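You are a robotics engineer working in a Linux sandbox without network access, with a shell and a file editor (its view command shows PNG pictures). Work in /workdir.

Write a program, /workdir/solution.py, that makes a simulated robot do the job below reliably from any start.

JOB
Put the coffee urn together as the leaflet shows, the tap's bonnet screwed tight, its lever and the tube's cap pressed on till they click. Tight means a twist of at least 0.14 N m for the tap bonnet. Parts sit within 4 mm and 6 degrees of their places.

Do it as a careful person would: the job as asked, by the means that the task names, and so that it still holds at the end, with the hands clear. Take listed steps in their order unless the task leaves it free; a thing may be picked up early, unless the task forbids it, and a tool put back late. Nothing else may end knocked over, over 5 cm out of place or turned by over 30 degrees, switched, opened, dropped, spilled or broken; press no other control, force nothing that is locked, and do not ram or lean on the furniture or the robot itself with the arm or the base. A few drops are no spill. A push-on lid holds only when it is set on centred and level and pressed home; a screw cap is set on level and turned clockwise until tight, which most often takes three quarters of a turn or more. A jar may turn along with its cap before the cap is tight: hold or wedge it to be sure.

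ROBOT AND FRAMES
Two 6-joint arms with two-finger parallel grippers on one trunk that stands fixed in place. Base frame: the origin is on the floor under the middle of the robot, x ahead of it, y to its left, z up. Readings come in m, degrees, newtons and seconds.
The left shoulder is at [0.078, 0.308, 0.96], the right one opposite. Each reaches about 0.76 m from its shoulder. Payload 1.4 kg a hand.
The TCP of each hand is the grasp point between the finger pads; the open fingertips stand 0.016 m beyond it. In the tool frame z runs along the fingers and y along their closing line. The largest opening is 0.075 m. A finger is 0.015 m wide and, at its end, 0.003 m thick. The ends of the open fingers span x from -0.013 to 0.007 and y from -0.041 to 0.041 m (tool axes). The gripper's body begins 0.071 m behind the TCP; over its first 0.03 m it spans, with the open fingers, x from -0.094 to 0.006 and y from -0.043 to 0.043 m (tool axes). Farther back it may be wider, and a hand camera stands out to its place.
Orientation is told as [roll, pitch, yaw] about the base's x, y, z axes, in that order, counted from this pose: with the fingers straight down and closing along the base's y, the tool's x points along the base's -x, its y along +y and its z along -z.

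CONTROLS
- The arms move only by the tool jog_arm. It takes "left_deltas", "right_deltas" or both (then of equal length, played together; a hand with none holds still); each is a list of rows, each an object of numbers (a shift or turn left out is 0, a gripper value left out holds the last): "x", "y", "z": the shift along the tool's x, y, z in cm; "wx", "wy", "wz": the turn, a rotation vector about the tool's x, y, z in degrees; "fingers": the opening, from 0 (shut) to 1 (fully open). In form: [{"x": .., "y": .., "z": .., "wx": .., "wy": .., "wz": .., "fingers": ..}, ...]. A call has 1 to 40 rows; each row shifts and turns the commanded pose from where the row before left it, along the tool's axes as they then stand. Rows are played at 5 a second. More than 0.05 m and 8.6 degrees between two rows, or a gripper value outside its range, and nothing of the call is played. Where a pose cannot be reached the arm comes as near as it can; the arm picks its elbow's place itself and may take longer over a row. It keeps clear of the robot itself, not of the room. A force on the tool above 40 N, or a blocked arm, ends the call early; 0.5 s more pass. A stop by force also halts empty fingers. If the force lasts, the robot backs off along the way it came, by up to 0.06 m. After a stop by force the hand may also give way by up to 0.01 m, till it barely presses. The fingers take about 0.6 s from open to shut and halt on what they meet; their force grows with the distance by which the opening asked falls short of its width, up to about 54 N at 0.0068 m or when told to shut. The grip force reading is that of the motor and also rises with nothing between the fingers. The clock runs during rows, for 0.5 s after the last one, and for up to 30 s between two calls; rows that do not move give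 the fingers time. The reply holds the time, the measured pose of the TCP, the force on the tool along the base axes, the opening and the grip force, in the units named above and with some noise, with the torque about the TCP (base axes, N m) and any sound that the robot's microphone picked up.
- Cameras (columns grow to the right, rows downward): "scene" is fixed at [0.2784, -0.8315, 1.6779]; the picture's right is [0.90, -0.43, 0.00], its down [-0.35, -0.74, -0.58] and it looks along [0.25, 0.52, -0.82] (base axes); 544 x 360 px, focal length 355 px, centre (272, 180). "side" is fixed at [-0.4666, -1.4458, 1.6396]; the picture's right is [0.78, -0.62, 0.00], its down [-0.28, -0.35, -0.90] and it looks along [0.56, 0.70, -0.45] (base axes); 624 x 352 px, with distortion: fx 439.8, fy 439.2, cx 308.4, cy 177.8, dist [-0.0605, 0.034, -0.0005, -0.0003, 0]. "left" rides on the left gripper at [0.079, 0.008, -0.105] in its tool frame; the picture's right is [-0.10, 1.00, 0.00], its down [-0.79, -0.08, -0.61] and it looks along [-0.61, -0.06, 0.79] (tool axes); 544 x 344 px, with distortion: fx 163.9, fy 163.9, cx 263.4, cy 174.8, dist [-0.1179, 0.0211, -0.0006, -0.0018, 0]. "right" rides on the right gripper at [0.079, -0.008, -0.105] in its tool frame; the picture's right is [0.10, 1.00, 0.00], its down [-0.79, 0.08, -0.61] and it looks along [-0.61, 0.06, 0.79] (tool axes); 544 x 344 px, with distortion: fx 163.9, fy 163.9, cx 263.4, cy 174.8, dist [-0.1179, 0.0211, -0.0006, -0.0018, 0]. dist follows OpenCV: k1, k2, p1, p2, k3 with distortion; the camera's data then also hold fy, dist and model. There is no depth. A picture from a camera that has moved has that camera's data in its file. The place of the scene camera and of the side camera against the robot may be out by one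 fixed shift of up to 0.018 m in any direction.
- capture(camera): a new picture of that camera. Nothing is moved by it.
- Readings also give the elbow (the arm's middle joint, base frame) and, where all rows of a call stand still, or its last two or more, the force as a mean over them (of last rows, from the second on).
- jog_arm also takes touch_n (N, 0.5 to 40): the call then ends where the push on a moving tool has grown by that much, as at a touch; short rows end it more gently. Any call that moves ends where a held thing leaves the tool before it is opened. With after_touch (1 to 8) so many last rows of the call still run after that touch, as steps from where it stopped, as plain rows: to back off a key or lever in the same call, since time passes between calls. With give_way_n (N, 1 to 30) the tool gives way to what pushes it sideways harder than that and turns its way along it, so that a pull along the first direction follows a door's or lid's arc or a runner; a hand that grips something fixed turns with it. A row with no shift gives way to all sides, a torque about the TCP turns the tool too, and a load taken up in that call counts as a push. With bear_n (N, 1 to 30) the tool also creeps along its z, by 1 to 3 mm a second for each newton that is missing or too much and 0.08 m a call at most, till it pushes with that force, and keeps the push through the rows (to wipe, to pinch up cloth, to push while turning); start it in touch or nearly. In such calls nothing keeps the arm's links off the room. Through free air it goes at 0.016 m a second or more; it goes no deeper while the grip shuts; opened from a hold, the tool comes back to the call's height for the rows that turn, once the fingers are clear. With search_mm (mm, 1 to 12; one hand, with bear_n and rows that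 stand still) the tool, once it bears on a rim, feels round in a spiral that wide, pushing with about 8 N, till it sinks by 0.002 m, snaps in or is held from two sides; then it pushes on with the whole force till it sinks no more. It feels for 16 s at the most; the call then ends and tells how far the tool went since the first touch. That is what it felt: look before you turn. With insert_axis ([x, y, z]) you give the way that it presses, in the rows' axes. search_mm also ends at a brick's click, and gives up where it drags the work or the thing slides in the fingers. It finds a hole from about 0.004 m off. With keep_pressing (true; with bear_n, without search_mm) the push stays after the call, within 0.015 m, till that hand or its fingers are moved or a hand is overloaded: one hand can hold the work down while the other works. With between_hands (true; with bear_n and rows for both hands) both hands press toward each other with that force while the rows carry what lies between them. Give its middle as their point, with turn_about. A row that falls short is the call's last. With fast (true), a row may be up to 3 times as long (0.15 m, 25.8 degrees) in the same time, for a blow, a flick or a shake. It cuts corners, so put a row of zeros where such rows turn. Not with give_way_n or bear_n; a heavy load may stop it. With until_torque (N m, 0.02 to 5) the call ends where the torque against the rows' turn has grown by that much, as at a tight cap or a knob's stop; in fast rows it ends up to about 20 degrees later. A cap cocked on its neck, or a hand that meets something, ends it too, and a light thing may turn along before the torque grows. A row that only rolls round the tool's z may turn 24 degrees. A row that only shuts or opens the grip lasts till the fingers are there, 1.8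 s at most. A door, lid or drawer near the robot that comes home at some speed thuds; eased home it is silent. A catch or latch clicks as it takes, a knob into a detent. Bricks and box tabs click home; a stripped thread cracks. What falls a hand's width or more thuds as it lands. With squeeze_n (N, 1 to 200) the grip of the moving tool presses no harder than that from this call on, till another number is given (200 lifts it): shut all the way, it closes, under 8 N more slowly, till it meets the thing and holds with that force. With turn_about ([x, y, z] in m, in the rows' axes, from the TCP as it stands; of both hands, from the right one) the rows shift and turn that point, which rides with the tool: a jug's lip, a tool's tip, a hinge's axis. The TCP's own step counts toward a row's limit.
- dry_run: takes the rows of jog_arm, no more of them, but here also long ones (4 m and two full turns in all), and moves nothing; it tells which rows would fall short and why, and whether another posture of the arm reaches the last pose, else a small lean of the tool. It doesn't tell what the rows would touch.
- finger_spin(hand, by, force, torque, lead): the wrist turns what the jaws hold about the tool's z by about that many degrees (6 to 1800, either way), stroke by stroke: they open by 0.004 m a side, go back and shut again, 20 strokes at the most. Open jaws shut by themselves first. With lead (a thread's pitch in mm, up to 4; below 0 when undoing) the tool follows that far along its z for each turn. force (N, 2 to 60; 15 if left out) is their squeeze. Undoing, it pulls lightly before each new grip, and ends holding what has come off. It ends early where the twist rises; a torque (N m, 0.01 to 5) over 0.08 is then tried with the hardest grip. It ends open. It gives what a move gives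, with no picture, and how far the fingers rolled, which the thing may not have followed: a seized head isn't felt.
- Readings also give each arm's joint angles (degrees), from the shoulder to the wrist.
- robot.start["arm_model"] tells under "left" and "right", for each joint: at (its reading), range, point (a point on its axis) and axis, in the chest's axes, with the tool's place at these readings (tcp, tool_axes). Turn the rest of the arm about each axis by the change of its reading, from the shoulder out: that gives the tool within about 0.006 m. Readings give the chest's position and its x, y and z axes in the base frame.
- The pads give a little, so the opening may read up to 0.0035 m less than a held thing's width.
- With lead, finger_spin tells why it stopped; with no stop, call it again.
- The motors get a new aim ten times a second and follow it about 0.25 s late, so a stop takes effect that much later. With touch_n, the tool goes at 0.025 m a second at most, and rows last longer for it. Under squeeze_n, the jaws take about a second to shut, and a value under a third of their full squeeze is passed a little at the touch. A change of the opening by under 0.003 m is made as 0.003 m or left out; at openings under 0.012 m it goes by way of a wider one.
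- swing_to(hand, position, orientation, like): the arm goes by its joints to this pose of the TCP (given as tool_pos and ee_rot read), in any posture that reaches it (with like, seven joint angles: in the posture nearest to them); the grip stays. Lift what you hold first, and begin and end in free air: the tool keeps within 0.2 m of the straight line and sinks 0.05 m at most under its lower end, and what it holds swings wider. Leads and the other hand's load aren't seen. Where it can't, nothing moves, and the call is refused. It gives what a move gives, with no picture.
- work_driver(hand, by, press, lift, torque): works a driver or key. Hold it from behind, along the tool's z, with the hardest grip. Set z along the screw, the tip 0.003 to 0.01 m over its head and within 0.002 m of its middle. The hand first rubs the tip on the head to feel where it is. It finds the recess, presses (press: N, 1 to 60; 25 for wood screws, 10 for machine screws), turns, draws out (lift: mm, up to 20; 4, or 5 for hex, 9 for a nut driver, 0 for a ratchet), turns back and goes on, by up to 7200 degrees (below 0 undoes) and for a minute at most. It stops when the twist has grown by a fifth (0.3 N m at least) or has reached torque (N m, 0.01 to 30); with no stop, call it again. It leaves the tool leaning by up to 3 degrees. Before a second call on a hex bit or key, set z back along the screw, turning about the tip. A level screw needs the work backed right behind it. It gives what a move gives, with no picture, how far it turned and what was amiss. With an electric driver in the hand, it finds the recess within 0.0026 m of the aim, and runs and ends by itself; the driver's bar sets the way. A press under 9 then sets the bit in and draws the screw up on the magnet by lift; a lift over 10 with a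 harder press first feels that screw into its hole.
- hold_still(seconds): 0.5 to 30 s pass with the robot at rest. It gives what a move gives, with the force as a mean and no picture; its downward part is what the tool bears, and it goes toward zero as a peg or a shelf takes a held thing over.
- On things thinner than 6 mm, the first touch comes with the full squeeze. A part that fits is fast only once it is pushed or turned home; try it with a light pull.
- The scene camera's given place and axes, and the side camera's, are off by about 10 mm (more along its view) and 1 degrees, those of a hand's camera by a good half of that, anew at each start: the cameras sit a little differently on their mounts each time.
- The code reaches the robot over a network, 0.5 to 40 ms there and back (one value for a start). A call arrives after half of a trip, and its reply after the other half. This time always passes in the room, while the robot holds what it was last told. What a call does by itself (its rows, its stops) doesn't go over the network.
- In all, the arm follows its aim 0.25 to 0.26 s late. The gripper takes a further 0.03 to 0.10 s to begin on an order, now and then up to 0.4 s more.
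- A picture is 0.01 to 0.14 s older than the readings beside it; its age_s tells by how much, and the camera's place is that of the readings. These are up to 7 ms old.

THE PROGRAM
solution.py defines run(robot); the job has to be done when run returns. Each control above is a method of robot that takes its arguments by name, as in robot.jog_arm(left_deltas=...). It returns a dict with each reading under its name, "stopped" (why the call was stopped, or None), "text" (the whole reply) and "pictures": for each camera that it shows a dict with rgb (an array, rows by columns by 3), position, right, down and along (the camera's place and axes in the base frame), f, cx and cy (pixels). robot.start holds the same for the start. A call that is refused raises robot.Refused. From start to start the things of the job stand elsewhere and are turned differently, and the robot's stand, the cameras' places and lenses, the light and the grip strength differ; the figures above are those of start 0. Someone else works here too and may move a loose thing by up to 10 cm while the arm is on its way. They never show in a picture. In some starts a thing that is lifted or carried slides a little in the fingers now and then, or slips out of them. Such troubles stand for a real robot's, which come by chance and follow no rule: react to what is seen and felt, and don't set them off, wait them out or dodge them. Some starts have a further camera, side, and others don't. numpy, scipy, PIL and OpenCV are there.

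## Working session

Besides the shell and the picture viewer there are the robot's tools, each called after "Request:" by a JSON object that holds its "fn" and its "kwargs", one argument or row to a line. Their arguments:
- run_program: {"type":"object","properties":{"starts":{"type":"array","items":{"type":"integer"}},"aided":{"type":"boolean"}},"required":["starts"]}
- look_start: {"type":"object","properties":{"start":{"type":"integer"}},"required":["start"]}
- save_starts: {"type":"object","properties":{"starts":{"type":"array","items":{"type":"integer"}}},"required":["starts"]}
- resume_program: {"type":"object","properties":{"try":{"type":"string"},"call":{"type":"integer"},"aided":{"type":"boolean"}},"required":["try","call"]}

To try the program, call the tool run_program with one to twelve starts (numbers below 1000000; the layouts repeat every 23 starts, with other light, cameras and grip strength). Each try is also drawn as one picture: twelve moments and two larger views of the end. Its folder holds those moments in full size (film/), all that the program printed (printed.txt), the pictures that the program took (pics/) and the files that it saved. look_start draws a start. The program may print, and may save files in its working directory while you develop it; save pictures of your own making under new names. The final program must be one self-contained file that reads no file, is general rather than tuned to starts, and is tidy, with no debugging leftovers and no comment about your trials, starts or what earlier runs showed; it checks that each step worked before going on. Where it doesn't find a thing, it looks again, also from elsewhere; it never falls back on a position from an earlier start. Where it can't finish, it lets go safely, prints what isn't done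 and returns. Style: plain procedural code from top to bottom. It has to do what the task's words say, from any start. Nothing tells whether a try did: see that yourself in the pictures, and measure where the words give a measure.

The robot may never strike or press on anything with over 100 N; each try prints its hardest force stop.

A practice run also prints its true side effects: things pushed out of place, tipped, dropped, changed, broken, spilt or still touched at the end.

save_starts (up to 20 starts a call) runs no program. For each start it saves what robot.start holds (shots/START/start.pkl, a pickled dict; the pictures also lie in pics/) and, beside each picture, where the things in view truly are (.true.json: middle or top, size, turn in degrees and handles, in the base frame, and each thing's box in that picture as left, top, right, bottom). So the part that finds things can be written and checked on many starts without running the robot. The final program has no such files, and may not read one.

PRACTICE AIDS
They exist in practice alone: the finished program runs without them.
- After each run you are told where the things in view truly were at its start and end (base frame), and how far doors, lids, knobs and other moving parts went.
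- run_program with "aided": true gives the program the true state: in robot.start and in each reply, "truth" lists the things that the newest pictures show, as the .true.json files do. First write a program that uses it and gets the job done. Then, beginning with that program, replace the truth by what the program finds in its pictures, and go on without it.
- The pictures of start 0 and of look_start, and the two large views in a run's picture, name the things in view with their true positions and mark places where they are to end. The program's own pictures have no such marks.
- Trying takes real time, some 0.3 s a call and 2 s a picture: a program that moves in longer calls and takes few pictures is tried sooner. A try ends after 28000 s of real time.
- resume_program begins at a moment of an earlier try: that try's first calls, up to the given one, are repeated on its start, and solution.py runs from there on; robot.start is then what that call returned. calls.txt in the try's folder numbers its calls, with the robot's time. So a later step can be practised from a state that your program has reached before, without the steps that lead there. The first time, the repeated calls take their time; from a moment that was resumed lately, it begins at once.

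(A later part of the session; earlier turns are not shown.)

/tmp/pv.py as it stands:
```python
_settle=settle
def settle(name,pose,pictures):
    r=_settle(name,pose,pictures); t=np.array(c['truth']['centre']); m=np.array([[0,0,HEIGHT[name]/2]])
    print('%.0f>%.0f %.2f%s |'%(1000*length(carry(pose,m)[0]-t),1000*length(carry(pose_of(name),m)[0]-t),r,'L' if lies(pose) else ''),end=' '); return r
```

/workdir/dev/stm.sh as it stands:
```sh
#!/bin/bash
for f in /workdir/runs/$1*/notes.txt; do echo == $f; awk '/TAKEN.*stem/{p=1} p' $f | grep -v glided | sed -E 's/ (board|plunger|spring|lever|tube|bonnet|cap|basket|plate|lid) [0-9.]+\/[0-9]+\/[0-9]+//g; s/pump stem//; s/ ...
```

```bash
cd /workdir && cat src/h_put.py | cut -c1-200
```

```text
# ---------------------------------------------------------------- putting in

# Where a part ends, in the urn's axes; how far above that it meets its guide, and how far above it is let go or worked home (mm).
SEATS = {PLUNGER: (TAP @ shift(z=0.078), 36, 2), SPRING: (TAP @ shift(z=0.097), 35, 18), BONNET: (TAP @ shift(z=0.1025), 29.5, 5),
         LEVER: (TAP @ shift(z=0.1205), 11.5, 4), GLASS: (GAUGE @ shift(z=0.083), 164, 8), CAP: (GAUGE @ shift(z=0.238), 21, 7),
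         STEM: (shift(z=0.05), 15, 2), BASKET: (shift(z=0.162), 80, 5), SPREADER: (shift(z=0.224), 16, 3), LID: (shift(z=0.251), 12, -1)}
ON_TAP = (PLUNGER, SPRING, BONNET, LEVER)
FASTENED = (BONNET, LEVER, CAP)
THREAD, TWIST = 0.002, 0.28   # the bonnet's pitch (m); twice the twist that it needs (N m), as the joints' friction blurs the reading
# Where a part is offered, try after try: ahead of the hand and to its left (mm). A part that bears on a rim creeps ahead.
OFFERS = np.array([(-0.5, 0), (-2, 0), (1, 0), (-0.5, 1.5), (-0.5, -1.5), (-3.5, 0)])


def hover(name):
    """How far over its guide a part is first looked at (mm). Low down, the urn hides too much of the stem."""
    return 85 if name == STEM else 20


def ease_of_putting(hand, name, holds):
    """For holds given as the tool's pose in the axes of the seat."""
    seat, mouth, free = SEATS[name]
    way = [pose_of(URN) @ seat @ shift(z=up / 1000) @ holds for up in np.linspace(free, mouth + hover(name), int(mouth / 40) + 2)]
    return ease(hand, np.stack(way + [backed(way[0], 0.045)], -3), room({name: None}), GRIPS[name][1] / 1000 + 0.012)


def ease_by_spin(hand):
    """For the part in the hand, turned on its seat by each of the HEADINGS."""
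    name = HELD[hand]
    merit = ease_of_putting(hand, name, turn("z", HEADINGS) @ inverse(POSE[name]))
    return np.where((name != LEVER) | (HEADINGS % 180 == 0), merit, -1)


def best_hold(hand, name, place=None):
    """The hold with which the hand best takes the part and, if it can, puts it in; how well it can do both, and each alone.
    With a place, the part is thought to rest there, turned as suits best."""
    pose = pose_of(name) if place is None else place
    holds = all_holds(name, pose)
    taking, putting = ease_of_taking(hand, name, pose, holds), ease_of_putting(hand, name, holds)
    if name == BONNET:   # the hand needs room to swing round it
        swing = (putting > 1).sum(1, keepdims=True)
        putting = np.minimum(putting, swing / 8 - 0.5 * (swing < 3))
    if name == LEVER:   # its paddle is wider than its hub, and turns if a finger meets it
        putting[np.abs(holds[..., 1, 1]) > 0.7] = -1
    putting = np.maximum(putting, np.roll(putting, len(HEADINGS) // 2, 1)) if name == LEVER and place is None else putting.max(1, keepdims=True)
    merit = varied(np.minimum(taking, putting) + 0.1 * (taking + putting) - 0.005 * np.abs(bearing(-holds[..., 2, [2, 0]]) - 30))
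    hold = holds.reshape(-1, 4, 4)[(merit if merit.max() > 0.3 else varied(taking)).argmax()]
    return dict(hold=hold, both=merit.max(), taking=taking.max(), putting=putting.max())


def over_seat(name, spin, up):
    """The tool's pose that holds the part so many mm over its seat."""
    return pose_of(URN) @ SEATS[name][0] @ turn("z", spin) @ shift(z=up / 1000) @ inverse(POSE[name])


def off_seat(name):
    """How far the part's axis passes beside the mouth of its guide, how far the part is above its seat (mm), and its tilt (degrees)."""
    seat, mouth, _ = SEATS[name]
    axis, foot = (inverse(seat) @ relative(URN, name)[0])[:3, 2:].T * [[1], [1000]]
    return length(foot[:2] + (mouth - foot[2]) * axis[:2]), foot[2], np.degrees(np.arccos(min(axis[2], 1)))


def seated(name):
    beside, above, tilt = off_seat(name)
    return beside < 4 and abs(above) < 3.5 and tilt < 2.5


def press_home(hand, clicks):
    """Press down harder and harder, taking out any push to the side, till there is one more click; then ease off."""
    start, ordered, idle, push = angles(hand), read_tool(hand), reading(hand, "ft_force"), -8 * UP
    for _ in range(9):
        target = pushing(hand, start, push)
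        stopped, ordered = jog(hand, rows_along([ordered, target]) + [{}] * 2)["stopped"], target
        felt = reading(hand, "ft_force") - idle
        if stopped or NOW["clicks"] > clicks or felt[2] > 28:
            break
        push = push + [0.7 * felt[0], 0.7 * felt[1], -5]
    if not stopped:
        jog(hand, rows_along([ordered, read_tool(hand)]) + [{}])
    return NOW["clicks"] > clicks


def orbit(hand, name, degrees, drop=0.0, **options):
    """Swing the hand round the thing's upright axis; gives the degrees that it went, and why it stopped."""
    start, count = tool_pose(hand), int(abs(degrees) / 8) + 1
    axis = shift(*pose_of(name)[:3, 3])
    poses = [as_read(hand, axis @ turn("z", degrees * k / count) @ shift(z=-drop * k / count) @ inverse(axis) @ start) for k in range(1, count + 1)]
    reply = jog(hand, rows_along([read_tool(hand)] + poses) + [{}], **options)
    return wrap(bearing((tool_pose(hand) @ inverse(start))[:, 0]) - degrees / 2) + degrees / 2, reply["stopped"]


def free_stroke(hand, spin):
    """How far the hand can swing round the seat either way from this spin: at ease, unless that makes the stroke very short."""
    merit = np.roll(ease_by_spin(hand), -int(spin / 10))
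    for least in (0.6 * abs(merit.max()), 0.6, 0.4):
        first, last = (way * np.argmin(np.r_[side > least, False]) for way, side in ((10, merit[1:10]), (-10, merit[:-10:-1])))
        if first - last >= 40:
            break
    return first, last


def screw_tight(hand, spin):
    """Turn the bonnet clockwise, stroke by stroke, till the twist stops the hand twice running.
    If that comes too soon, the bonnet sits cocked and is turned off again."""
    first, last = free_stroke(hand, spin)
    at, total, stops, undoing = 0.0, 0.0, 0, False
    while first != last and -60 < total < 1800 and stops < 5:
        went, stopped = orbit(hand, BONNET, last - at, THREAD * (at - last) / 360, until_torque=2 * TWIST if undoing else TWIST)
        at, total = at + went, total - went
        stops = (stops + 1 if abs(went) < 30 else 1) if stopped else 0
        if stops == 2 and not undoing:
            if total > 800:
                return True
            first, last, undoing = last, first, True
        set_fingers(hand, gape(BONNET))
        at += orbit(hand, BONNET, first - at)[0]
        slide(hand, over_seat(BONNET, spin + at, max(0, 5.7 - 1000 * THREAD * total / 360)))
        set_fingers(hand, 0, squeeze_n=30)
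    return False


def drop_spring(hand, spin):
    """Let the spring fall down the plunger. If the fingers then still shut on it, it has caught on the rim and is let go a little aside."""
    for x, y in OFFERS / 1000:
        glide(hand, shift(x, y) @ over_seat(SPRING, spin, SEATS[SPRING][2] + 1))
        set_fingers(hand, gape(SPRING))
        set_fingers(hand, 0, squeeze_n=20)
        if not holding(hand):
            return True
    return False


def watch(hand):
    """Look at the part in the hand and at the urn. An inner part and the urn hide each other, so the other hand looks too."""
    name = HELD[hand]
    shares = look(hand, name, URN)
    if name in INNER:
        shares[URN] = np.fmax(shares[URN], look(OTHER[hand], URN, name)[URN])
    return shares


def offer(hand, spin, aside, level):
    """Line the part up, so many mm over its seat, and lower it. True if it has gone into its guide."""
    name, shares = HELD[hand], []
    free = SEATS[name][2]
    aside = shift(*carry(turn("z", bearing(tool_pose(hand)[:, 1]) - 90), np.r_[aside, 0][None] / 1000)[0])
    for up in (hover(name) - 8, 7, 4):
        check_hold(hand)
        shares.append(watch(hand))
        if ease_by_spin(hand)[HEADINGS == spin] < -0.6:
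            return False
        glide(hand, aside @ over_seat(name, spin, level + up))
    if all(share[URN] < ABSENT for share in shares):
        lose(URN)
    if shares[-1][name] < ABSENT:
        return False
    glide(hand, aside @ over_seat(name, spin, level + 2.5))
    glide(hand, aside @ over_seat(name, spin, max(free, level - 7)), 0.003)
    beside, above, _ = off_seat(name)
    if beside > 3 and above > level - 3 and name != LEVER:   # it skids on the rim, and would only swivel between the pads
        return False
    for up in [*np.arange(level - 45, free + 15, -45), free]:
        lower(hand, aside @ over_seat(name, spin, up))
        check_hold(hand)
        absent = watch(hand)[name] < ABSENT and name != PLUNGER   # the plunger hardly shows in its dark bore
        beside, above, tilt = off_seat(name)
        if absent or beside > 4 or tilt > 6 or above > up + 4:
            return False
    return True


def leave_on_seat(hand, spin):
    """Let go of the part. If it is loose and shows from outside, see that it stays."""
    name = HELD[hand]
    let_go(hand, URN)
    believe(name, SEATS[name][0] @ turn("z", spin), doubt(2, 2, 2, 0) if name == LID else doubt(0.7, 0.7, 0.7, 2 * (name == LEVER)), URN)
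    gone = look(hand, URN, name)[name] < ABSENT and name in (PLUNGER, GLASS, LID)
    gone = gone and not sight(hand, name, (pose_of(name) @ shift(z=GRIPS[name][0] / 1000))[:3, 3], angles(hand), ABSENT)
    if name in (STEM, LID):
        look(OTHER[hand], URN, name)
    if gone or name == LID and not seated(LID):
        hand_over(name, None)
        lose(name)


def put_in(hand):
    """Fit the part in the hand to the urn. False if it does not go in as it is held."""
    name, merit = HELD[hand], varied(ease_by_spin(hand))
    spin, (seat, mouth, _) = HEADINGS[merit.argmax()], SEATS[name]
    if merit.max() < 0:
        return False
    park(OTHER[hand], 45)
    point, level = np.r_[(pose_of(URN) @ seat)[:2, 3], TABLE + (0.14 if name in ON_TAP else 0.26)], mouth
    if name not in WIDE and not sight(hand, URN, point, aim(hand, over_seat(name, spin, level + hover(name))), SEEN):
        lose(URN)
    travel(hand, aim(hand, over_seat(name, spin, level + hover(name))))
    if name in INNER and not sight(OTHER[hand], URN, point, angles(OTHER[hand]), SEEN):
        lose(URN)
    for aside in {LID: 2 * OFFERS, SPRING: OFFERS - (1, 0)}.get(name, OFFERS):
        clicks = NOW["clicks"]
        done = offer(hand, spin, aside, level) or name in (LEVER, CAP) and NOW["clicks"] > clicks
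        if done and name == SPRING:
            done = drop_spring(hand, spin)
        if done and name in FASTENED:
            done = screw_tight(hand, spin) if name == BONNET else press_home(hand, clicks)
            add_doubt(URN, doubt(2, 0, 0, 2))
        if done:
            leave_on_seat(hand, spin)
            return True
        add_doubt(URN, doubt(1, 0, 0, 1))
        beside, above, _ = off_seat(name)
        level = mouth - 30 if above < mouth - 40 and beside < 6 else mouth
        glide(hand, shift(z=(level + hover(name) - above) / 1000) @ tool_pose(hand), 0.006)
    glide(hand, shift(z=(mouth - level) / 1000) @ tool_pose(hand), 0.006)
    return False
```

Request:
{"fn": "resume_program", "kwargs": {
  "try": "078_start168",
  "call": 59,
  "aided": true
}}

```text
start 168: the program ran to its end; ended at 157 s after 38 calls; force stops 0; side effects: none; picture: runs/079_start168/film.png
truly, at the start (base frame, m): coffee urn middle [0.607, 0.006, 0.87], turned -87.0 degrees; tap plunger middle [0.405, 0.434, 0.789], turned -73.0 degrees; tap spring middle [0.421, 0.381, 0.77], turned -73.0 degrees; sight tube middle [0.454, 0.271, 0.831], turned -73.0 degrees; pump stem middle [0.516, -0.211, 0.835], turned 54.0 degrees; coffee basket middle [0.701, -0.264, 0.775], turned 140.0 degrees; spreader plate middle [0.556, -0.468, 0.748], turned 170.0 degrees; urn lid middle [0.63, 0.411, 0.764], turned -125.0 degrees; tap bonnet middle [0.534, 0.202, 0.749], turned 54.0 degrees; tap lever middle [0.438, 0.326, 0.788], turned -73.0 degrees; tube cap middle [0.399, 0.066, 0.752], turned -163.0 degrees; tap parts board middle [0.43, 0.352, 0.756], turned -73.0 degrees
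truly, at the end (base frame, m): coffee urn middle [0.501, 0.0, 0.87], turned -72.0 degrees; tap plunger middle [0.405, 0.434, 0.789], turned -73.0 degrees; tap spring middle [0.421, 0.381, 0.77], turned -73.0 degrees; sight tube middle [0.454, 0.271, 0.831], turned -73.0 degrees; pump stem middle [0.54, 0.014, 0.885], turned 72.0 degrees; coffee basket middle [0.701, -0.264, 0.775], turned 140.0 degrees; spreader plate middle [0.556, -0.468, 0.748], turned 170.0 degrees; urn lid middle [0.63, 0.411, 0.764], turned -125.0 degrees; tap bonnet middle [0.534, 0.202, 0.749], turned 54.0 degrees; tap lever middle [0.438, 0.326, 0.788], turned -73.0 degrees; tube cap middle [0.399, 0.066, 0.752], turned -163.0 degrees; tap parts board middle [0.43, 0.352, 0.756], turned -73.0 degrees
left []
```

Request:
{"fn": "resume_program", "kwargs": {
  "try": "078_start172",
  "call": 110,
  "aided": true
}}

```text
start 172: the program ran to its end; ended at 289 s after 76 calls; force stops 0; side effects: none; picture: runs/080_start172/film.png
truly, at the start (base frame, m): coffee urn middle [0.664, -0.117, 0.87], turned -91.0 degrees; tap plunger middle [0.408, 0.284, 0.789], turned -55.0 degrees; tap spring middle [0.439, 0.239, 0.77], turned -55.0 degrees; sight tube middle [0.505, 0.145, 0.831], turned -55.0 degrees; pump stem middle [0.433, -0.268, 0.835], turned 22.0 degrees; coffee basket middle [0.676, -0.358, 0.775], turned -76.0 degrees; spreader plate middle [0.53, -0.596, 0.748], turned -168.0 degrees; urn lid middle [0.782, 0.186, 0.764], turned 118.0 degrees; tap bonnet middle [0.457, -0.077, 0.749], turned -73.0 degrees; tap lever middle [0.473, 0.191, 0.788], turned -55.0 degrees; tube cap middle [0.525, -0.451, 0.752], turned 10.0 degrees; tap parts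 board middle [0.456, 0.214, 0.756], turned -55.0 degrees
truly, at the end (base frame, m): coffee urn middle [0.521, -0.068, 0.87], turned -110.0 degrees; tap plunger middle [0.408, 0.284, 0.789], turned -55.0 degrees; tap spring middle [0.439, 0.239, 0.77], turned -55.0 degrees; sight tube middle [0.505, 0.145, 0.831], turned -55.0 degrees; pump stem middle [0.56, -0.084, 0.885], turned 27.0 degrees; coffee basket middle [0.676, -0.358, 0.775], turned -76.0 degrees; spreader plate middle [0.53, -0.596, 0.748], turned -168.0 degrees; urn lid middle [0.782, 0.186, 0.764], turned 118.0 degrees; tap bonnet middle [0.528, -0.341, 0.749], turned -90.0 degrees; tap lever middle [0.473, 0.191, 0.788], turned -55.0 degrees; tube cap middle [0.525, -0.451, 0.752], turned 10.0 degrees; tap parts board middle [0.456, 0.214, 0.756], turned -55.0 degrees
left []
```

```bash
cd /workdir && W=170 dev/stm.sh 079 | head -80; W=170 dev/stm.sh 080 | head -120; ls runs/079_start168 runs/080_start172
```

```text
== /workdir/runs/079_start168/notes.txt
74 131s TAKEN right pitch 52 [98.6 204.4 31.5] tilt 0.6 | [96.6 204.1] z [31. 222.] tilt 1 
77 141s look left urn 0.83/180/2 stem 0.78/67/0 
78 141s look right stem 0.72/118/0 urn 0.75/103/3 | held err [-1.3 -3.1 -0.3] tilt est 0.6 true 0
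79 141s look left urn 0.83/182/0 stem 0.78/68/0 
81 143s look right stem 0.71/96/0 urn 0.80/172/1 | held err [-1.6 -3.4 0.2] tilt est 0.5 true 1
82 143s look left urn 0.82/180/0 stem 0.81/57/0 
84 146s look right urn~0.53 0.72/100/1 | held err [-2.2 -2.5 0.4] tilt est 0.1 true 0
85 146s look left urn 0.84/161/1 
88 150s aligned up 11 est -5.3 -0.4 true -5.6 -0.3 tilt 0 pitch 53
91 153s lowered left 0.7 [3. -0.8 52.8] tilt 0.8 | [1.7 -0.6] z [51. 243.] tilt 2 
92 153s look right urn 0.55/83/2 | held err [0.9 -1.6 -0.7] tilt est 0.9 true 2
93 153s look left urn 0.85/150/1 
95 156s LET GO [2.7 0.2 52.8] tilt 0.9 | [0.4 -1.3] z [50. 240.] tilt 0 
96 156s look right urn 0.74/189/1 
97 156s look left urn 0.83/163/1 stem 0.78/23/0 
== /workdir/runs/080_start172/notes.txt
125 224s TAKEN right pitch 50 [57.8 218.5 34.4] tilt 0.2 | [57.7 219.7] z [33. 224.] tilt 0 
128 237s look left urn 0.63/181/4 !stem 0.52/58/0 
129 237s look right stem 0.70/128/4 urn 0.80/102/1 | held err [5.4 -1.3 0.1] tilt est 0.7 true 2
130 237s look left urn 0.57/180/2 !stem 0.53/58/0 
132 239s look right stem 0.81/102/0 urn 0.80/154/8 | held err [6.1 -1.9 -0.5] tilt est 0.6 true 1
133 239s look left urn 0.58/181/1 !stem 0.50/52/1 
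135 241s look right urn~0.74 0.91/81/4 | held err [5.6 -2.2 0.5] tilt est 0.1 true 1
136 241s look left urn 0.65/161/2 
139 246s aligned up 11 est -5.4 0.1 true -7.5 -0.5 tilt 1 pitch 51
141 248s lowered left 6.8 [-4.4 -3.5 59.2] tilt 2.3 | [3.5 3.1] z [60. 252.] tilt 2 
142 248s look right !urn 0.74/54/6 | held err [-1.9 -3.6 -0.1] tilt est 2.6 true 2
143 248s look left urn 0.72/155/0 
145 253s look right stem~0.72 0.82/76/1{fw -0.1 up -0.5 sw 3.0} urn 0.84/172/2 | held err [3.8 -1.9 0.3] tilt est 5.2 true 7
146 253s look left urn 0.60/180/1 stem 0.77/47/3 
148 255s look right stem 0.71/108/0 urn 0.83/92/1 | held err [5.5 -1.5 -0.9] tilt est 0.8 true 2
149 255s look left urn 0.61/180/1 !stem 0.48/52/1 
151 257s look right urn 0.66/85/3 !basket 0.20/10/0 | held err [6.4 -1.3 -0.6] tilt est 0.1 true 1
152 257s look left urn 0.68/153/0 !stem 1.00/8/0 
157 265s look right stem 0.64/107/0 urn 0.81/83/1 | held err [5.7 -1.8 -0.2] tilt est 0.2 true 1
158 265s look left urn 0.60/180/1 stem 0.70/54/1 
160 267s look right stem 0.62/106/0 urn 0.82/108/3 | held err [7.1 -1.7 -0.9] tilt est 0.2 true 1
161 267s look left urn 0.61/180/1 !stem 0.49/51/0 
163 269s look right !urn 0.51/73/3 | held err [5.6 -3.1 -0.9] tilt est 0.3 true 1
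164 269s look left urn 0.64/163/1 
169 277s look right stem 0.56/104/0 urn 0.87/91/1 | held err [5.8 -2.2 -0.5] tilt est 0.1 true 1
170 277s look left urn 0.63/180/1 !stem 0.35/55/1 
172 278s look right stem 0.69/97/0 urn 0.83/122/1 !tube 0.38/8/1 | held err [5.6 -1.8 -0.8] tilt est 0.4 true 1
173 278s look left urn 0.64/180/0 stem 0.56/52/0 
175 281s look right !urn 0.54/68/4 !basket 0.45/11/0 | held err [6.7 -1.9 -0.7] tilt est 0.3 true 1
176 281s look left urn 0.66/163/0 !stem 0.12/8/0 
179 285s aligned up 9 est 0.7 -0.4 true 1.5 -1.0 tilt 1 pitch 55
180 286s lowered left 1.0 [-0.1 0.2 53. ] tilt 0.2 | [-1.2 1.4] z [51. 242.] tilt 1 
181 286s look right urn 0.66/74/0 | held err [6.2 -2. -0.6] tilt est 0.3 true 1
182 286s look left urn 0.71/150/0 
184 289s LET GO [-0.6 0.2 53. ] tilt 0.2 | [-0.3 1.7] z [50. 240.] tilt 0 
185 289s look right urn 0.81/129/2 
186 289s look left urn 0.64/164/0 !stem 0.09/11/0 
runs/079_start168:
calls.txt
ck0097.pkl
data.pkl
dbg
film
film.png
notes.txt
pics
printed.txt
solution.py

runs/080_start172:
calls.txt
ck0186.pkl
data.pkl
dbg
film
film.png
notes.txt
pics
printed.txt
solution.py
```

```bash
cd /workdir && ls runs/080_start172/pics | tail -8; ls runs/080_start172/dbg | tail -5; ls runs/079_start168/dbg | tail -5; cat dev/pv.py | head -40
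```

```text
210_right.json
210_right.png
211_left.json
211_left.png
215_right.json
215_right.png
216_left.json
216_left.png
0176.png
0181.png
0182.png
0185.png
0186.png
0085.png
0092.png
0093.png
0096.png
0097.png
import sys,glob,os,cv2,numpy as np
run,rng,box,cols,scale=sys.argv[1],sys.argv[2],eval(sys.argv[3]),int(sys.argv[4]),float(sys.argv[5]); cam=sys.argv[6] if len(sys.argv)>6 else ''
d=sorted(glob.glob('/workdir/runs/'+run+'*'))[0]
fs=sorted(glob.glob(d+'/pics/*%s.png'%cam),key=lambda f:int(os.path.basename(f).split('_')[0]))
num=lambda f:int(os.path.basename(f).split('_')[0])
if ':' in rng: a,b=map(int,rng.split(':')); fs=[f for f in fs if a<=num(f)<=b]
else: fs=[f for f in fs if num(f) in eval('['+rng+']')]
T=[]
for f in fs:
    im=cv2.resize(cv2.imread(f)[box[1]:box[3],box[0]:box[2]],None,fx=scale,fy=scale,interpolation=cv2.INTER_CUBIC)
    cv2.putText(im,os.path.basename(f)[:-4],(2,12),0,.45,(0,255,255)); T.append(im)
T+=[0*T[0]]*(-len(T)%cols)
cv2.imwrite('/workdir/pics/a.png',np.vstack([np.hstack(T[i:i+cols]) for i in range(0,len(T),cols)])); print(len(fs))
```

```bash
cd /workdir && cat src/d_vision2.py src/f_survey.py | cut -c1-200
```

```text
# ---------------------------------------------------------------- finding and following the things

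SEEN, ABSENT = 0.55, 0.33   # shares of a thing's edges that agree with a picture


def recall(picture):
    """Let the filter's arms stand as they did when the picture was taken."""
    for hand in SIDE:
        set_angles(hand, picture["angles"][hand])


def trial(picture, name, solids=None, move=0.0):
    """Fit a thing where the filter expects it; it may also have made a move of this covariance."""
    expected, matrix = relative(picture["camera"], name)
    return fit(picture, name, expected, matrix @ NOW["doubt"] @ matrix.T + move, solids)


def observe(picture, name, solids=None, moves=()):
    """Correct the filter by a thing in a picture. Gives the share of its edges that agree, and nan if it is out of sight.
    Each move is a covariance and the merit below which it is tried; the thing has made it if that fits much better."""
    def merit(fitted):
        return fitted["share"] - 0.012 * fitted["surprise"]

    found, made, least = trial(picture, name, solids), None, 0.72 if name != URN and ON.get(name) is None else 0.58
    if found is None or found["count"] < {URN: 60, STEM: 16}.get(name, 0):
        return np.nan
    for move, below in moves:
        other = trial(picture, name, solids, move) if merit(found) < below else None
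        if other and other["count"] > 0.7 * found["count"] and merit(other) > max(least, merit(found) + 0.08):
            found, made = other, move
    if found["share"] < SEEN or found["surprise"] > 25:
        return min(found["share"], 0.9 * SEEN)
    if made is not None:
        add_doubt(name, made)
    weight = np.linalg.solve(found["weight"] @ doubt(0.2, 0.2, 0.1, 0.1) + np.eye(6), found["weight"])
    correct(picture["camera"], name, found["pose"], weight, found["ahead"])
    return found["share"]


def unexplained(picture, but=()):
    """The picture with the arms and the known things blanked out."""
    recall(picture)
    clear, back = picture["clear"].copy(), inverse(pose_of(picture["camera"]))
    solids = [(pose_of(other), solid) for other in SHAPES if sure(other) and other not in but for solid in SHAPES[other]]
    solids += [(np.eye(4), solid) for hand in SIDE if ON[picture["camera"]] != hand for solid in arm_solids(hand, angles(hand))]
    for pose, solid in solids:
        blank(picture, clear, carry(back @ pose, skin(solid)), 1)
    return dict(picture, clear=clear)


def likeness(picture, solids, poses, step):
    """For each pose in the room: the share of the edges that agree with the picture, and the share that is in view."""
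    recall(picture)
    seen, result = (inverse(pose_of(picture["camera"])) @ poses).astype(np.float32), np.zeros((2, len(poses)))
    samples = edge_samples(solids, 0.006)
    middle = carry(seen, samples["place"].mean(0)[None])[:, 0]
    chosen = np.flatnonzero(colours(np.ones_like(picture["clear"]), project(picture, middle)) > 0)
    for count, share in ((14, 1.0), (70, 0.08)):
        few = {key: value[np.linspace(0, len(value) - 1, count).astype(int)] for key, value in samples.items()}
        chosen = chosen[np.argsort(-result[0, chosen])[:int(share * len(chosen)) + 300]]
        result[0] = 0
        for part in np.array_split(chosen, len(chosen) // 2000 + 1) if len(chosen) else ():
            reach = np.clip(0.7 * step * picture["f"] / length(middle[part]), 1.6, 5)[:, None, None]
            scores, shows, faces = edge_scores(picture, few, seen[part], reach)
            result[:, part] = np.array([(scores * shows).sum(1), shows.sum(1)]) / (faces.sum(1) + 1)
    return result


def seek(name, pictures, solids, step, yaws, blur):
    """The few poses in reach at which the solids, standing upright, agree best with the pictures."""
    grid = np.stack(np.meshgrid(np.arange(-0.1, 1.0, step), np.arange(-1.05, 1.05, step), yaws, indexing="ij"), -1)
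    near = np.min([length(grid[..., :2] - shoulder(hand)[:2]) for hand in SIDE], 0)
    free = (near > 0.15) & (near < (0.95 if name == LEAFLET else 0.85))
    poses = standing(*grid[free].T)
    agree, view, sharp = np.zeros((3,) + free.shape)
    for picture in pictures:
        maps = np.zeros((2,) + free.shape)
        maps[:, free] = likeness(unexplained(picture), solids, poses, step)
        size = 2 * int(round(blur / step)) + 1
        agree, view, sharp = agree + maximum_filter(maps[0], (size, size, 1)), view + maps[1], sharp + maps[0]
    merit = ((0.8 * agree + 0.2 * sharp) / (view + 1.5))[free]
    best, least = [], max(0.2, 0.7 * merit.max())
    while merit.max() > least and len(best) < 4:
        best.append(poses[merit.argmax()])
        merit[length(poses[:, :2, 3] - best[-1][:2, 3]) < 0.04] = 0
    return best


# ---------------------------------------------------------------- looking round

def station(hand, outward):
    """Joint angles high above all things, from which the hand's camera looks down over the table."""
    tool = shift(*shoulder(hand)) @ turn("z", SIDE[hand] * outward) @ shift(0.29, 0, 0.15) @ pointing(0, 24)
    return joints_for(hand, tool)


def park(hand, outward):
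    """Go to this station, or to the nearest one that has room for the hand's load."""
    q = station(hand, outward + np.array([0, 15, -15, 30, -30, 45, -45, 60, 75]))
    travel(hand, q[np.argmax(np.minimum(clearance(hand, q, room(arm=OTHER[hand]), tool_balls(hand)), 0.03))])


def look_round(outward_angles):
    """Pictures from both hands, each at these stations."""
    pictures = []
    for hand in SIDE:
        if hand not in HELD:
            set_fingers(hand, 0.014)
        park(hand, outward_angles[-1])
    for hand in SIDE:
        for outward in outward_angles:
            park(hand, outward)
            pictures.append(photograph(hand))
    return pictures


def viewpoints(hand, point, distance):
    """Joint angles, clear of everything, from which the hand's camera sees the point from this far; and the camera's places."""
    tools = pointing(np.arange(0.0, 360, 15), np.arange(-10.0, 61, 10)[:, None]).reshape(-1, 4, 4)
    camera = POSE[f"{hand} camera"]
    tools[:, :3, 3] = point - carry(tools @ camera, distance * unit(np.array([[0, -0.45, 1]])))[:, 0]
    q, eyes, solids = aim(hand, tools), (tools @ camera)[:, :3, 3], room(arm=OTHER[hand])
    usable = (slack(q) > 3) & (eyes[:, 2] > point[2] + 0.2 * distance) & ~hidden(solids, point + 0.02 * UP, eyes)
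    usable[usable] = clearance(hand, q[usable], solids, tool_balls(hand)) > 0.03
    return q[usable], eyes[usable]


def look_about(point):
    """Pictures of a place from near by, from several sides."""
    pictures, taken = [], np.array([[0.0, 0.0, 9.0]])
    for hand in [hand for hand in SIDE if hand not in HELD]:
        park(OTHER[hand], 45)
        q, eyes = viewpoints(hand, point, 0.3)
        for _ in range(min(2, len(q))):
            k = np.argmax(np.minimum(length(eyes[:, None] - taken).min(1), 0.2) + 0.5 * eyes[:, 2] - length(q - angles(hand)) / 2000)
            travel(hand, q[k], 0.03)
            pictures.append(photograph(hand))
            taken = np.r_[taken, eyes[k:k + 1]]
    return pictures


def nearest_first(pictures, name):
    def distance(picture):
        recall(picture)
        return length(relative(picture["camera"], name)[0][:3, 3])
    return sorted(pictures, key=distance)


def agreement(name, pose, covariance, pictures, solids):
    """How well the thing would agree with the nearest pictures if it stood about at this pose."""
    kept, shares = keep_beliefs(), []
    believe(name, pose, covariance)
    for picture in nearest_first(pictures, name):
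        recall(picture)
        found = trial(picture, name, solids) if len(shares) < 4 else None
        shares += [found["share"]] if found else []
    restore_beliefs(kept)
    return (sum(shares) + 0.3) / (len(shares) + 0.6)


def confirm(names, pictures, solids=None):
    """Correct the filter by these things, taking the clearest views first. Gives for each camera the shares of the edges that agree."""
    def clearness(view):
        recall(view[0])
        found = trial(*view, solids)
        return (found["share"] - SEEN) * np.sqrt(found["count"]) if found else -np.inf

    shares = {picture["camera"]: [] for picture in pictures}
    for picture, name in sorted([(picture, name) for picture in pictures for name in names], key=clearness, reverse=True):
        recall(picture)
        shares[picture["camera"]].append(observe(picture, name, solids))
    return shares


def realign(hand, pictures):
    """Learn an arm's errors anew from the things on the table."""
    names = [name for name in SEARCH if sure(name) and ON[name] is None]
    doubt_the_arm(hand)
    for name in names:
        add_doubt(name, doubt(3, 0, 0, 0, POSE[name]))
    confirm(names, [picture for picture in pictures if ON[picture["camera"]] == hand])


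def urn_yaw(pictures):
    """By how much the urn has to be turned for its tap and handles to agree best with the pictures."""
    yaws, merit = np.arange(0.0, 360, 3), np.zeros(120)
    samples = edge_samples(SHAPES[URN][len(URN_BODY):], 0.007)
    for picture in pictures:
        recall(picture)
        poses = relative(picture["camera"], URN)[0] @ turn("z", yaws)
        scores, shows, _ = edge_scores(picture, samples, poses, 2)
        for k in np.flatnonzero(shows.any(1)):
            merit[k] += ((scores[k] - 0.15) * shows[k] * unhidden(picture, URN, samples, poses[k])).sum()
    return yaws[merit.argmax()]


def loaded_board():
    return SHAPES[BOARD] + [solid for name, pose in ON_BOARD.items() if ON.get(name, BOARD) == BOARD for solid in placed(SHAPES[name], pose)]


# How a thing is sought: the grid's step, how far two pictures may differ about its place (m), the turns to try,
# and the share of its edges that must agree.
SEARCH = {URN: (0.012, 0.036, [0.0], 0.6), SPREADER: (0.008, 0.016, [0.0], 0.7), LID: (0.008, 0.016, [0.0], 0.7), BASKET: (0.006, 0.012, [0.0], 0.62),
          LEAFLET: (0.025, 0.0, np.arange(-150.0, 20, 7), 0.68), BOARD: (0.014, 0.014, np.arange(0.0, 360, 10), 0.6),
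          STEM: (0.006, 0.006, [0.0], 0.6), CAP: (0.005, 0.005, [0.0], 0.78), BONNET: (0.005, 0.005, [0.0], 0.78)}


def find(name, pictures):
    step, blur, yaws, enough = SEARCH[name]
    solids = {URN: URN_BODY, BOARD: loaded_board()}.get(name, SHAPES[name])
    candidates = seek(name, pictures, URN_BASE if name == URN else solids, step, yaws, blur)
    if name in POSE:
        candidates.append(upright(pose_of(name)))
    covariance = doubt(1000 * (blur + step / 2), 0.3, 0.1, (yaws[1] - yaws[0]) * 0.6 if len(yaws) > 1 else 0)
    merits = [agreement(name, pose, covariance, pictures, solids) for pose in candidates]
    if max(merits, default=0) > enough - 0.02 * NOW["setbacks"]:
        believe(name, candidates[int(np.argmax(merits))], covariance)
        shares = confirm([name], pictures, solids)
        if name == URN:
            believe(URN, POSE[URN] @ turn("z", urn_yaw(pictures)), doubt(5, 0.3, 0.1, 4))
            shares = confirm([URN], pictures)
        if name == BOARD:
            for part in [part for part in ON_BOARD if part not in ON]:
                believe(part, ON_BOARD[part], doubt(0.7, 0.3, 0.5, 2 * (part == LEVER)), BOARD)
        ASTRAY.discard(name)
        for hand in SIDE if name in (URN, SPREADER, LID, BOARD) else ():
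            own = np.array(shares[f"{hand} camera"])
            if (own < ABSENT).sum() >= max(2, (own >= SEEN).sum()):
                realign(hand, pictures)
    take_readings(NOW["reading"])


# How a part may come to rest: the lean of its axis, and its turn about that axis.
ASKEW, PROPPED = ([(lean, 0) for lean in range(2, most, 2)] for most in (30, 90))
RESTS = {PLUNGER: [(99, 0), (90, 0)], SPRING: [(90, 0)], BONNET: [(90, 0)], LEVER: [(98, 0), (90, 90)], CAP: [(90, 0)],
         GLASS: [(90, 0)] * 20 + PROPPED, STEM: [(97, 0)] * 20 + PROPPED, BASKET: ASKEW, SPREADER: ASKEW, LID: ASKEW}


def over(name, points):
    """Which of the points lie over the body of the urn or of the board."""
    x, y, _ = np.abs(carry(inverse(pose_of(name)), points)).T
    half_x, half_y, _, radius, _ = SHAPES[name][0]["size"]
    return (x < half_x) & (y < half_y) & (np.hypot(x, y) < radius)


def rest(name, lean, spin):
    """The pose of a part that rests so on the spot below its middle."""
    pose = turn("y", lean) @ turn("z", spin) @ shift(z=-HEIGHT[name] / 2)
    return shift(z=-carry(pose, SKINS[name])[:, 2].min()) @ pose


def believe_resting(name, pose):
    believe(name, pose, doubt(4, 0.3, 0.1, 4 * (lies(pose) or name == LEVER), pose))


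def resting(name, place, spread, count):
    """Random poses within reach in which a part may have come to rest round this place: on the table, the board or the urn."""
    rests = [rest(name, *way) for way in [(0, 0)] * min(len(RESTS[name]), 4) + RESTS[name]]
    spots = standing(*place[:2], RANDOM.uniform(0, 360, count)) @ standing(RANDOM.exponential(spread, count), 0, RANDOM.uniform(0, 360, count), 0)
    if sure(BOARD):
        spots[:, 2, 3] += over(BOARD, spots[:, :3, 3]) * RANDOM.choice([HEIGHT[BOARD], ON_BOARD.get(name, shift())[2, 3]], count)
    if sure(URN) and name in INNER:
        spots[:, 2, 3] += over(URN, spots[:, :3, 3]) * (SEATS[name][0][2, 3] + RANDOM.uniform(-15, SEATS[name][1] + 20, count) / 1000)
    return (spots @ RANDOM.choice(rests, count))[np.min([length(spots[:, :2, 3] - shoulder(hand)[:2]) for hand in SIDE], 0) < 0.85]


def rests_freely(poses):
    """Which poses are those of a part that lies or stands on the table or the board, and leans on nothing."""
    return (poses[..., 2, 3] < TABLE + 0.05) & ((poses[..., 2, 2] < 0.01) | (poses[..., 2, 2] > 0.9999))


def support(name, pictures, poses, step):
    """How well the part would agree with the pictures at each of these poses."""
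    agree, view = sum((likeness(picture, SHAPES[name], poses, step) for picture in pictures), np.zeros((2, len(poses))))
    return agree / (view + 1.5)


def likeliest(name, pictures, poses, step):
    """The few unlike poses, among these or near them, that agree best with the pictures. Edges that were there from the start don't count."""
    for fineness, count in ((step, 100), (0.6 * step, 4)):
        merit = support(name, pictures, poses, fineness) - np.maximum(support(name, NOW["bare"], poses, fineness), 0)
        ends, best = carry(poses, np.outer([0, max(HEIGHT[name], 0.06)], UP)), []
        for _ in range(count):
            best.append(poses[merit.argmax()])
            merit[length(ends - ends[merit.argmax()]).max(1) < 3 * step] = -9
        poses = np.repeat(best, 150, 0)
        middles = shift(*(poses @ shift(z=HEIGHT[name] / 2))[:, :3, 3].T)
        poses = middles @ standing(*RANDOM.normal(0, [[step], [step], [700 * step]], (3, len(poses))), 0) @ inverse(middles) @ poses
    return best


def settle(name, pose, pictures):
    """Believe a part to rest about at this pose and fit it to the nearest pictures. Gives the share of its edges that then agree,
    and none if it would be inside another thing."""
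    level = rests_freely(pose)
    believe_resting(name, pose) if level else believe(name, pose, doubt(3, 3, 3, 0))
    used, shares = [], []
    for picture in nearest_first(pictures, name):
        recall(picture)
        used += [picture] if len(used) < 5 and observe(picture, name) >= 0 else []
    for picture in used:
        recall(picture)
        shares += [found["share"] for found in [trial(picture, name)] if found]
    if level and np.mean(distances(room({name: None}), carry(shift(z=0.005) @ POSE[name], SKINS[name])) < 0) > 0.2:
        return 0.0
    return (sum(shares) + 0.1) / (len(shares) + 0.4) + 0.03 * level


def recover(name, pictures):
    """Seek a part that was lost, however it may lie now: first far round its last place, then from close by."""
    last = [pose_of(name)] + [pose_of(URN) @ SEATS[name][0] @ shift(z=(name in FASTENED) * SEATS[name][2] / 1000)] * int(off_seat(name)[0] < 20)
    best, middle = last[0], np.array([[0, 0, HEIGHT[name] / 2]])
    for spread, count, step in ((0.1, 120000, 0.006), (0.008, 20000, 0.003)):
        place = carry(best, middle)
        pictures += look_about(np.r_[place[0, :2], TABLE + 0.02 + 0.24 * over(URN, place)])
        poses, candidates, merits = resting(name, place[0], spread, count), last + [best], []
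        for chosen, props in ((poses[rests_freely(poses)], ()), (poses[~rests_freely(poses)], (URN,) + INNER)):
            rest_of = [unexplained(picture, props if name in INNER else (BOARD,)) for picture in pictures[-11:]]
            candidates += likeliest(name, rest_of, chosen, step) if len(chosen) else []
        for pose in candidates:
            kept = keep_beliefs()
            merits.append(settle(name, pose, pictures))
            restore_beliefs(kept)
        best, found = candidates[int(np.argmax(merits))], max(merits) > 0.68 - 0.02 * NOW["setbacks"]
        if found:
            believe_resting(name, best)
        take_readings(NOW["reading"])
    if found:
        settle(name, best, pictures)
        ASTRAY.discard(name)
        take_readings(NOW["reading"])


def search(pictures=(), doubted=()):
    """Find what is astray, the large things first: they also show how the cameras truly look. Look again from elsewhere
    if need be. A thing that is only doubted stays where it was unless it is found at another place. Gives the pictures."""
    pictures = list(pictures)
    ASTRAY.update(doubted)
    for stations in ([-40, 0, 45], [-20, 20, 70], [-50, -10, 35]):
        if ASTRAY:
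            pictures += look_round(stations) + [photograph("scene")]
            lost = [name for name in GRIPS if name in ASTRAY and name in POSE and name not in doubted]
            for name in [name for name in SEARCH if name in ASTRAY and name not in lost]:
                find(name, pictures)
            ASTRAY.difference_update(doubted)
            for name in lost:
                recover(name, pictures)
    ASTRAY.discard(LEAFLET)
    return pictures


def survey():
    pictures = [prepare(hand, NOW["robot"].start["pictures"][hand]) for hand in SIDE]
    for picture, hand in zip(pictures, SIDE):
        observe(picture, hand)
        mask_the_hand(picture)
    ASTRAY.update(SEARCH)
    NOW["bare"] = [unexplained(picture) for picture in search(pictures)[-7:]]
    take_readings(NOW["reading"])


def note_the_table():
    """The table is known to be there between the things that stand on it."""
    points = np.concatenate([carry(pose, SKINS[name]) for name, pose in placed_things().items()])
    NOW["table"] = ConvexHull(points[points[:, 2] < TABLE + 0.03, :2]).equations


def on_table(points):
    """How far within the table's known part the points lie."""
    return -(points[..., :2] @ NOW["table"][:, :2].T + NOW["table"][:, 2]).max(-1)


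def slipping(name, down, across, degrees):
    """The covariance of a thing that may slide (mm) and swivel between the pads."""
    gravity = np.r_[pose_of(ON[name])[2, :3] * [1, 0, 1], 0, 0, 0] * down / 1000
    to_thing = adjoint(inverse(POSE[name]) @ shift(z=GRIPS[name][2] / 1000))
    return to_thing @ (np.diag([across / 1000, 0, across / 1000, 0, np.radians(degrees), 0]) ** 2 + np.outer(gravity, gravity)) @ to_thing.T


def watch_load(picture, name):
    """Follow a thing between the pads. It may have slid down, and perhaps swivelled, which only the long things show well."""
    add_doubt(name, doubt(0.1, 0.1, 0.1, 0) + slipping(name, 0.2, 0.1, 0.4))
    below = {LEVER: -1, BONNET: 0.4, CAP: 0.4, BASKET: 0.6, SPREADER: 0.6, LID: 0.6}.get(name, 0.85)
    moves = [(slipping(name, 5, 0.3, 0.7), 0.85), (slipping(name, 5, 0.5, 4), below), (slipping(name, 5, 2, 12), below)]
    return np.nan if name == SPRING else observe(picture, name, IN_HAND.get(name), moves)


def look(hand, *first):
    """Take a picture with the hand's camera and correct the filter by all that it shows, these things first.
    Gives for each thing the share of its edges that agree."""
    picture, shares = photograph(hand), {}
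    in_sight = [name for name in SHAPES if sure(name) and name != LEAFLET and (ON[name] != URN or name in (BONNET, LEVER, GLASS, CAP))]
    for name in dict.fromkeys(list(first) + in_sight):
        solids = UP_CLOSE.get(name) if length(relative(hand, name)[0][:3, 3]) < 0.2 and not lies(pose_of(name)) else None
        moves = [(doubt(3, 0, 0, 2) if name == URN else doubt(8, 0, 0, 0, POSE[name]), 0.85)] * (name in first and ON[name] is None)
        shares[name] = watch_load(picture, name) if ON[name] == hand else observe(picture, name, solids, moves)
    return shares


def lose(name):
    ASTRAY.add(name)
    raise Trouble(f"the {name} is not where it was")


def expect(hand, name):
    """Less is asked of the urn: it mirrors what is round it."""
    if not look(hand, name)[name] >= (0.75 * SEEN if name == URN else SEEN):
        lose(name)


def sight(hand, name, point, toward, enough):
    """Make sure of a thing by a look or two at this point of it, on the way toward these joint angles. False if it is not there."""
    (q, eyes), shares = viewpoints(hand, point, 0.28), []
    while len(q) and len(shares) < 2 and not any(share >= enough for share in shares):
        k = np.argmin(length(q - toward))
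        travel(hand, q[k])
        shares.append(look(hand, name)[name])
        q, eyes = (v[length(eyes - eyes[k]) > 0.1] for v in (q, eyes))
    return not (shares and all(share < enough for share in shares))


def take_stock():
    """Go up and look over the table; seek anew what is not where it was."""
    for hand in SIDE:
        park(hand, 0)
    left, right = look("left"), look("right")
    doubted = {name for name in left if ON[name] is None and POSE[name][2, 3] < TABLE + 0.005 and np.fmax(left[name], right[name]) < SEEN}
    search(doubted=doubted | {ON[name] for name in ASTRAY if ON.get(name) == BOARD})
    if not sure(URN):
        raise Trouble("the urn is not found")
    if "table" not in NOW:
        note_the_table()
```

```bash
cd /workdir && python3 -c "
import cv2,numpy as np
fs=['runs/079_start168/dbg/0096.png','runs/079_start168/dbg/0097.png','runs/080_start172/dbg/0185.png','runs/080_start172/dbg/0186.png']
im=[cv2.resize(cv2.imread(f),(816,516)) for f in fs]
cv2.imwrite('pics/a.png',np.vstack([np.hstack(im[:2]),np.hstack(im[2:])]))"
```

```text
(no output)
```

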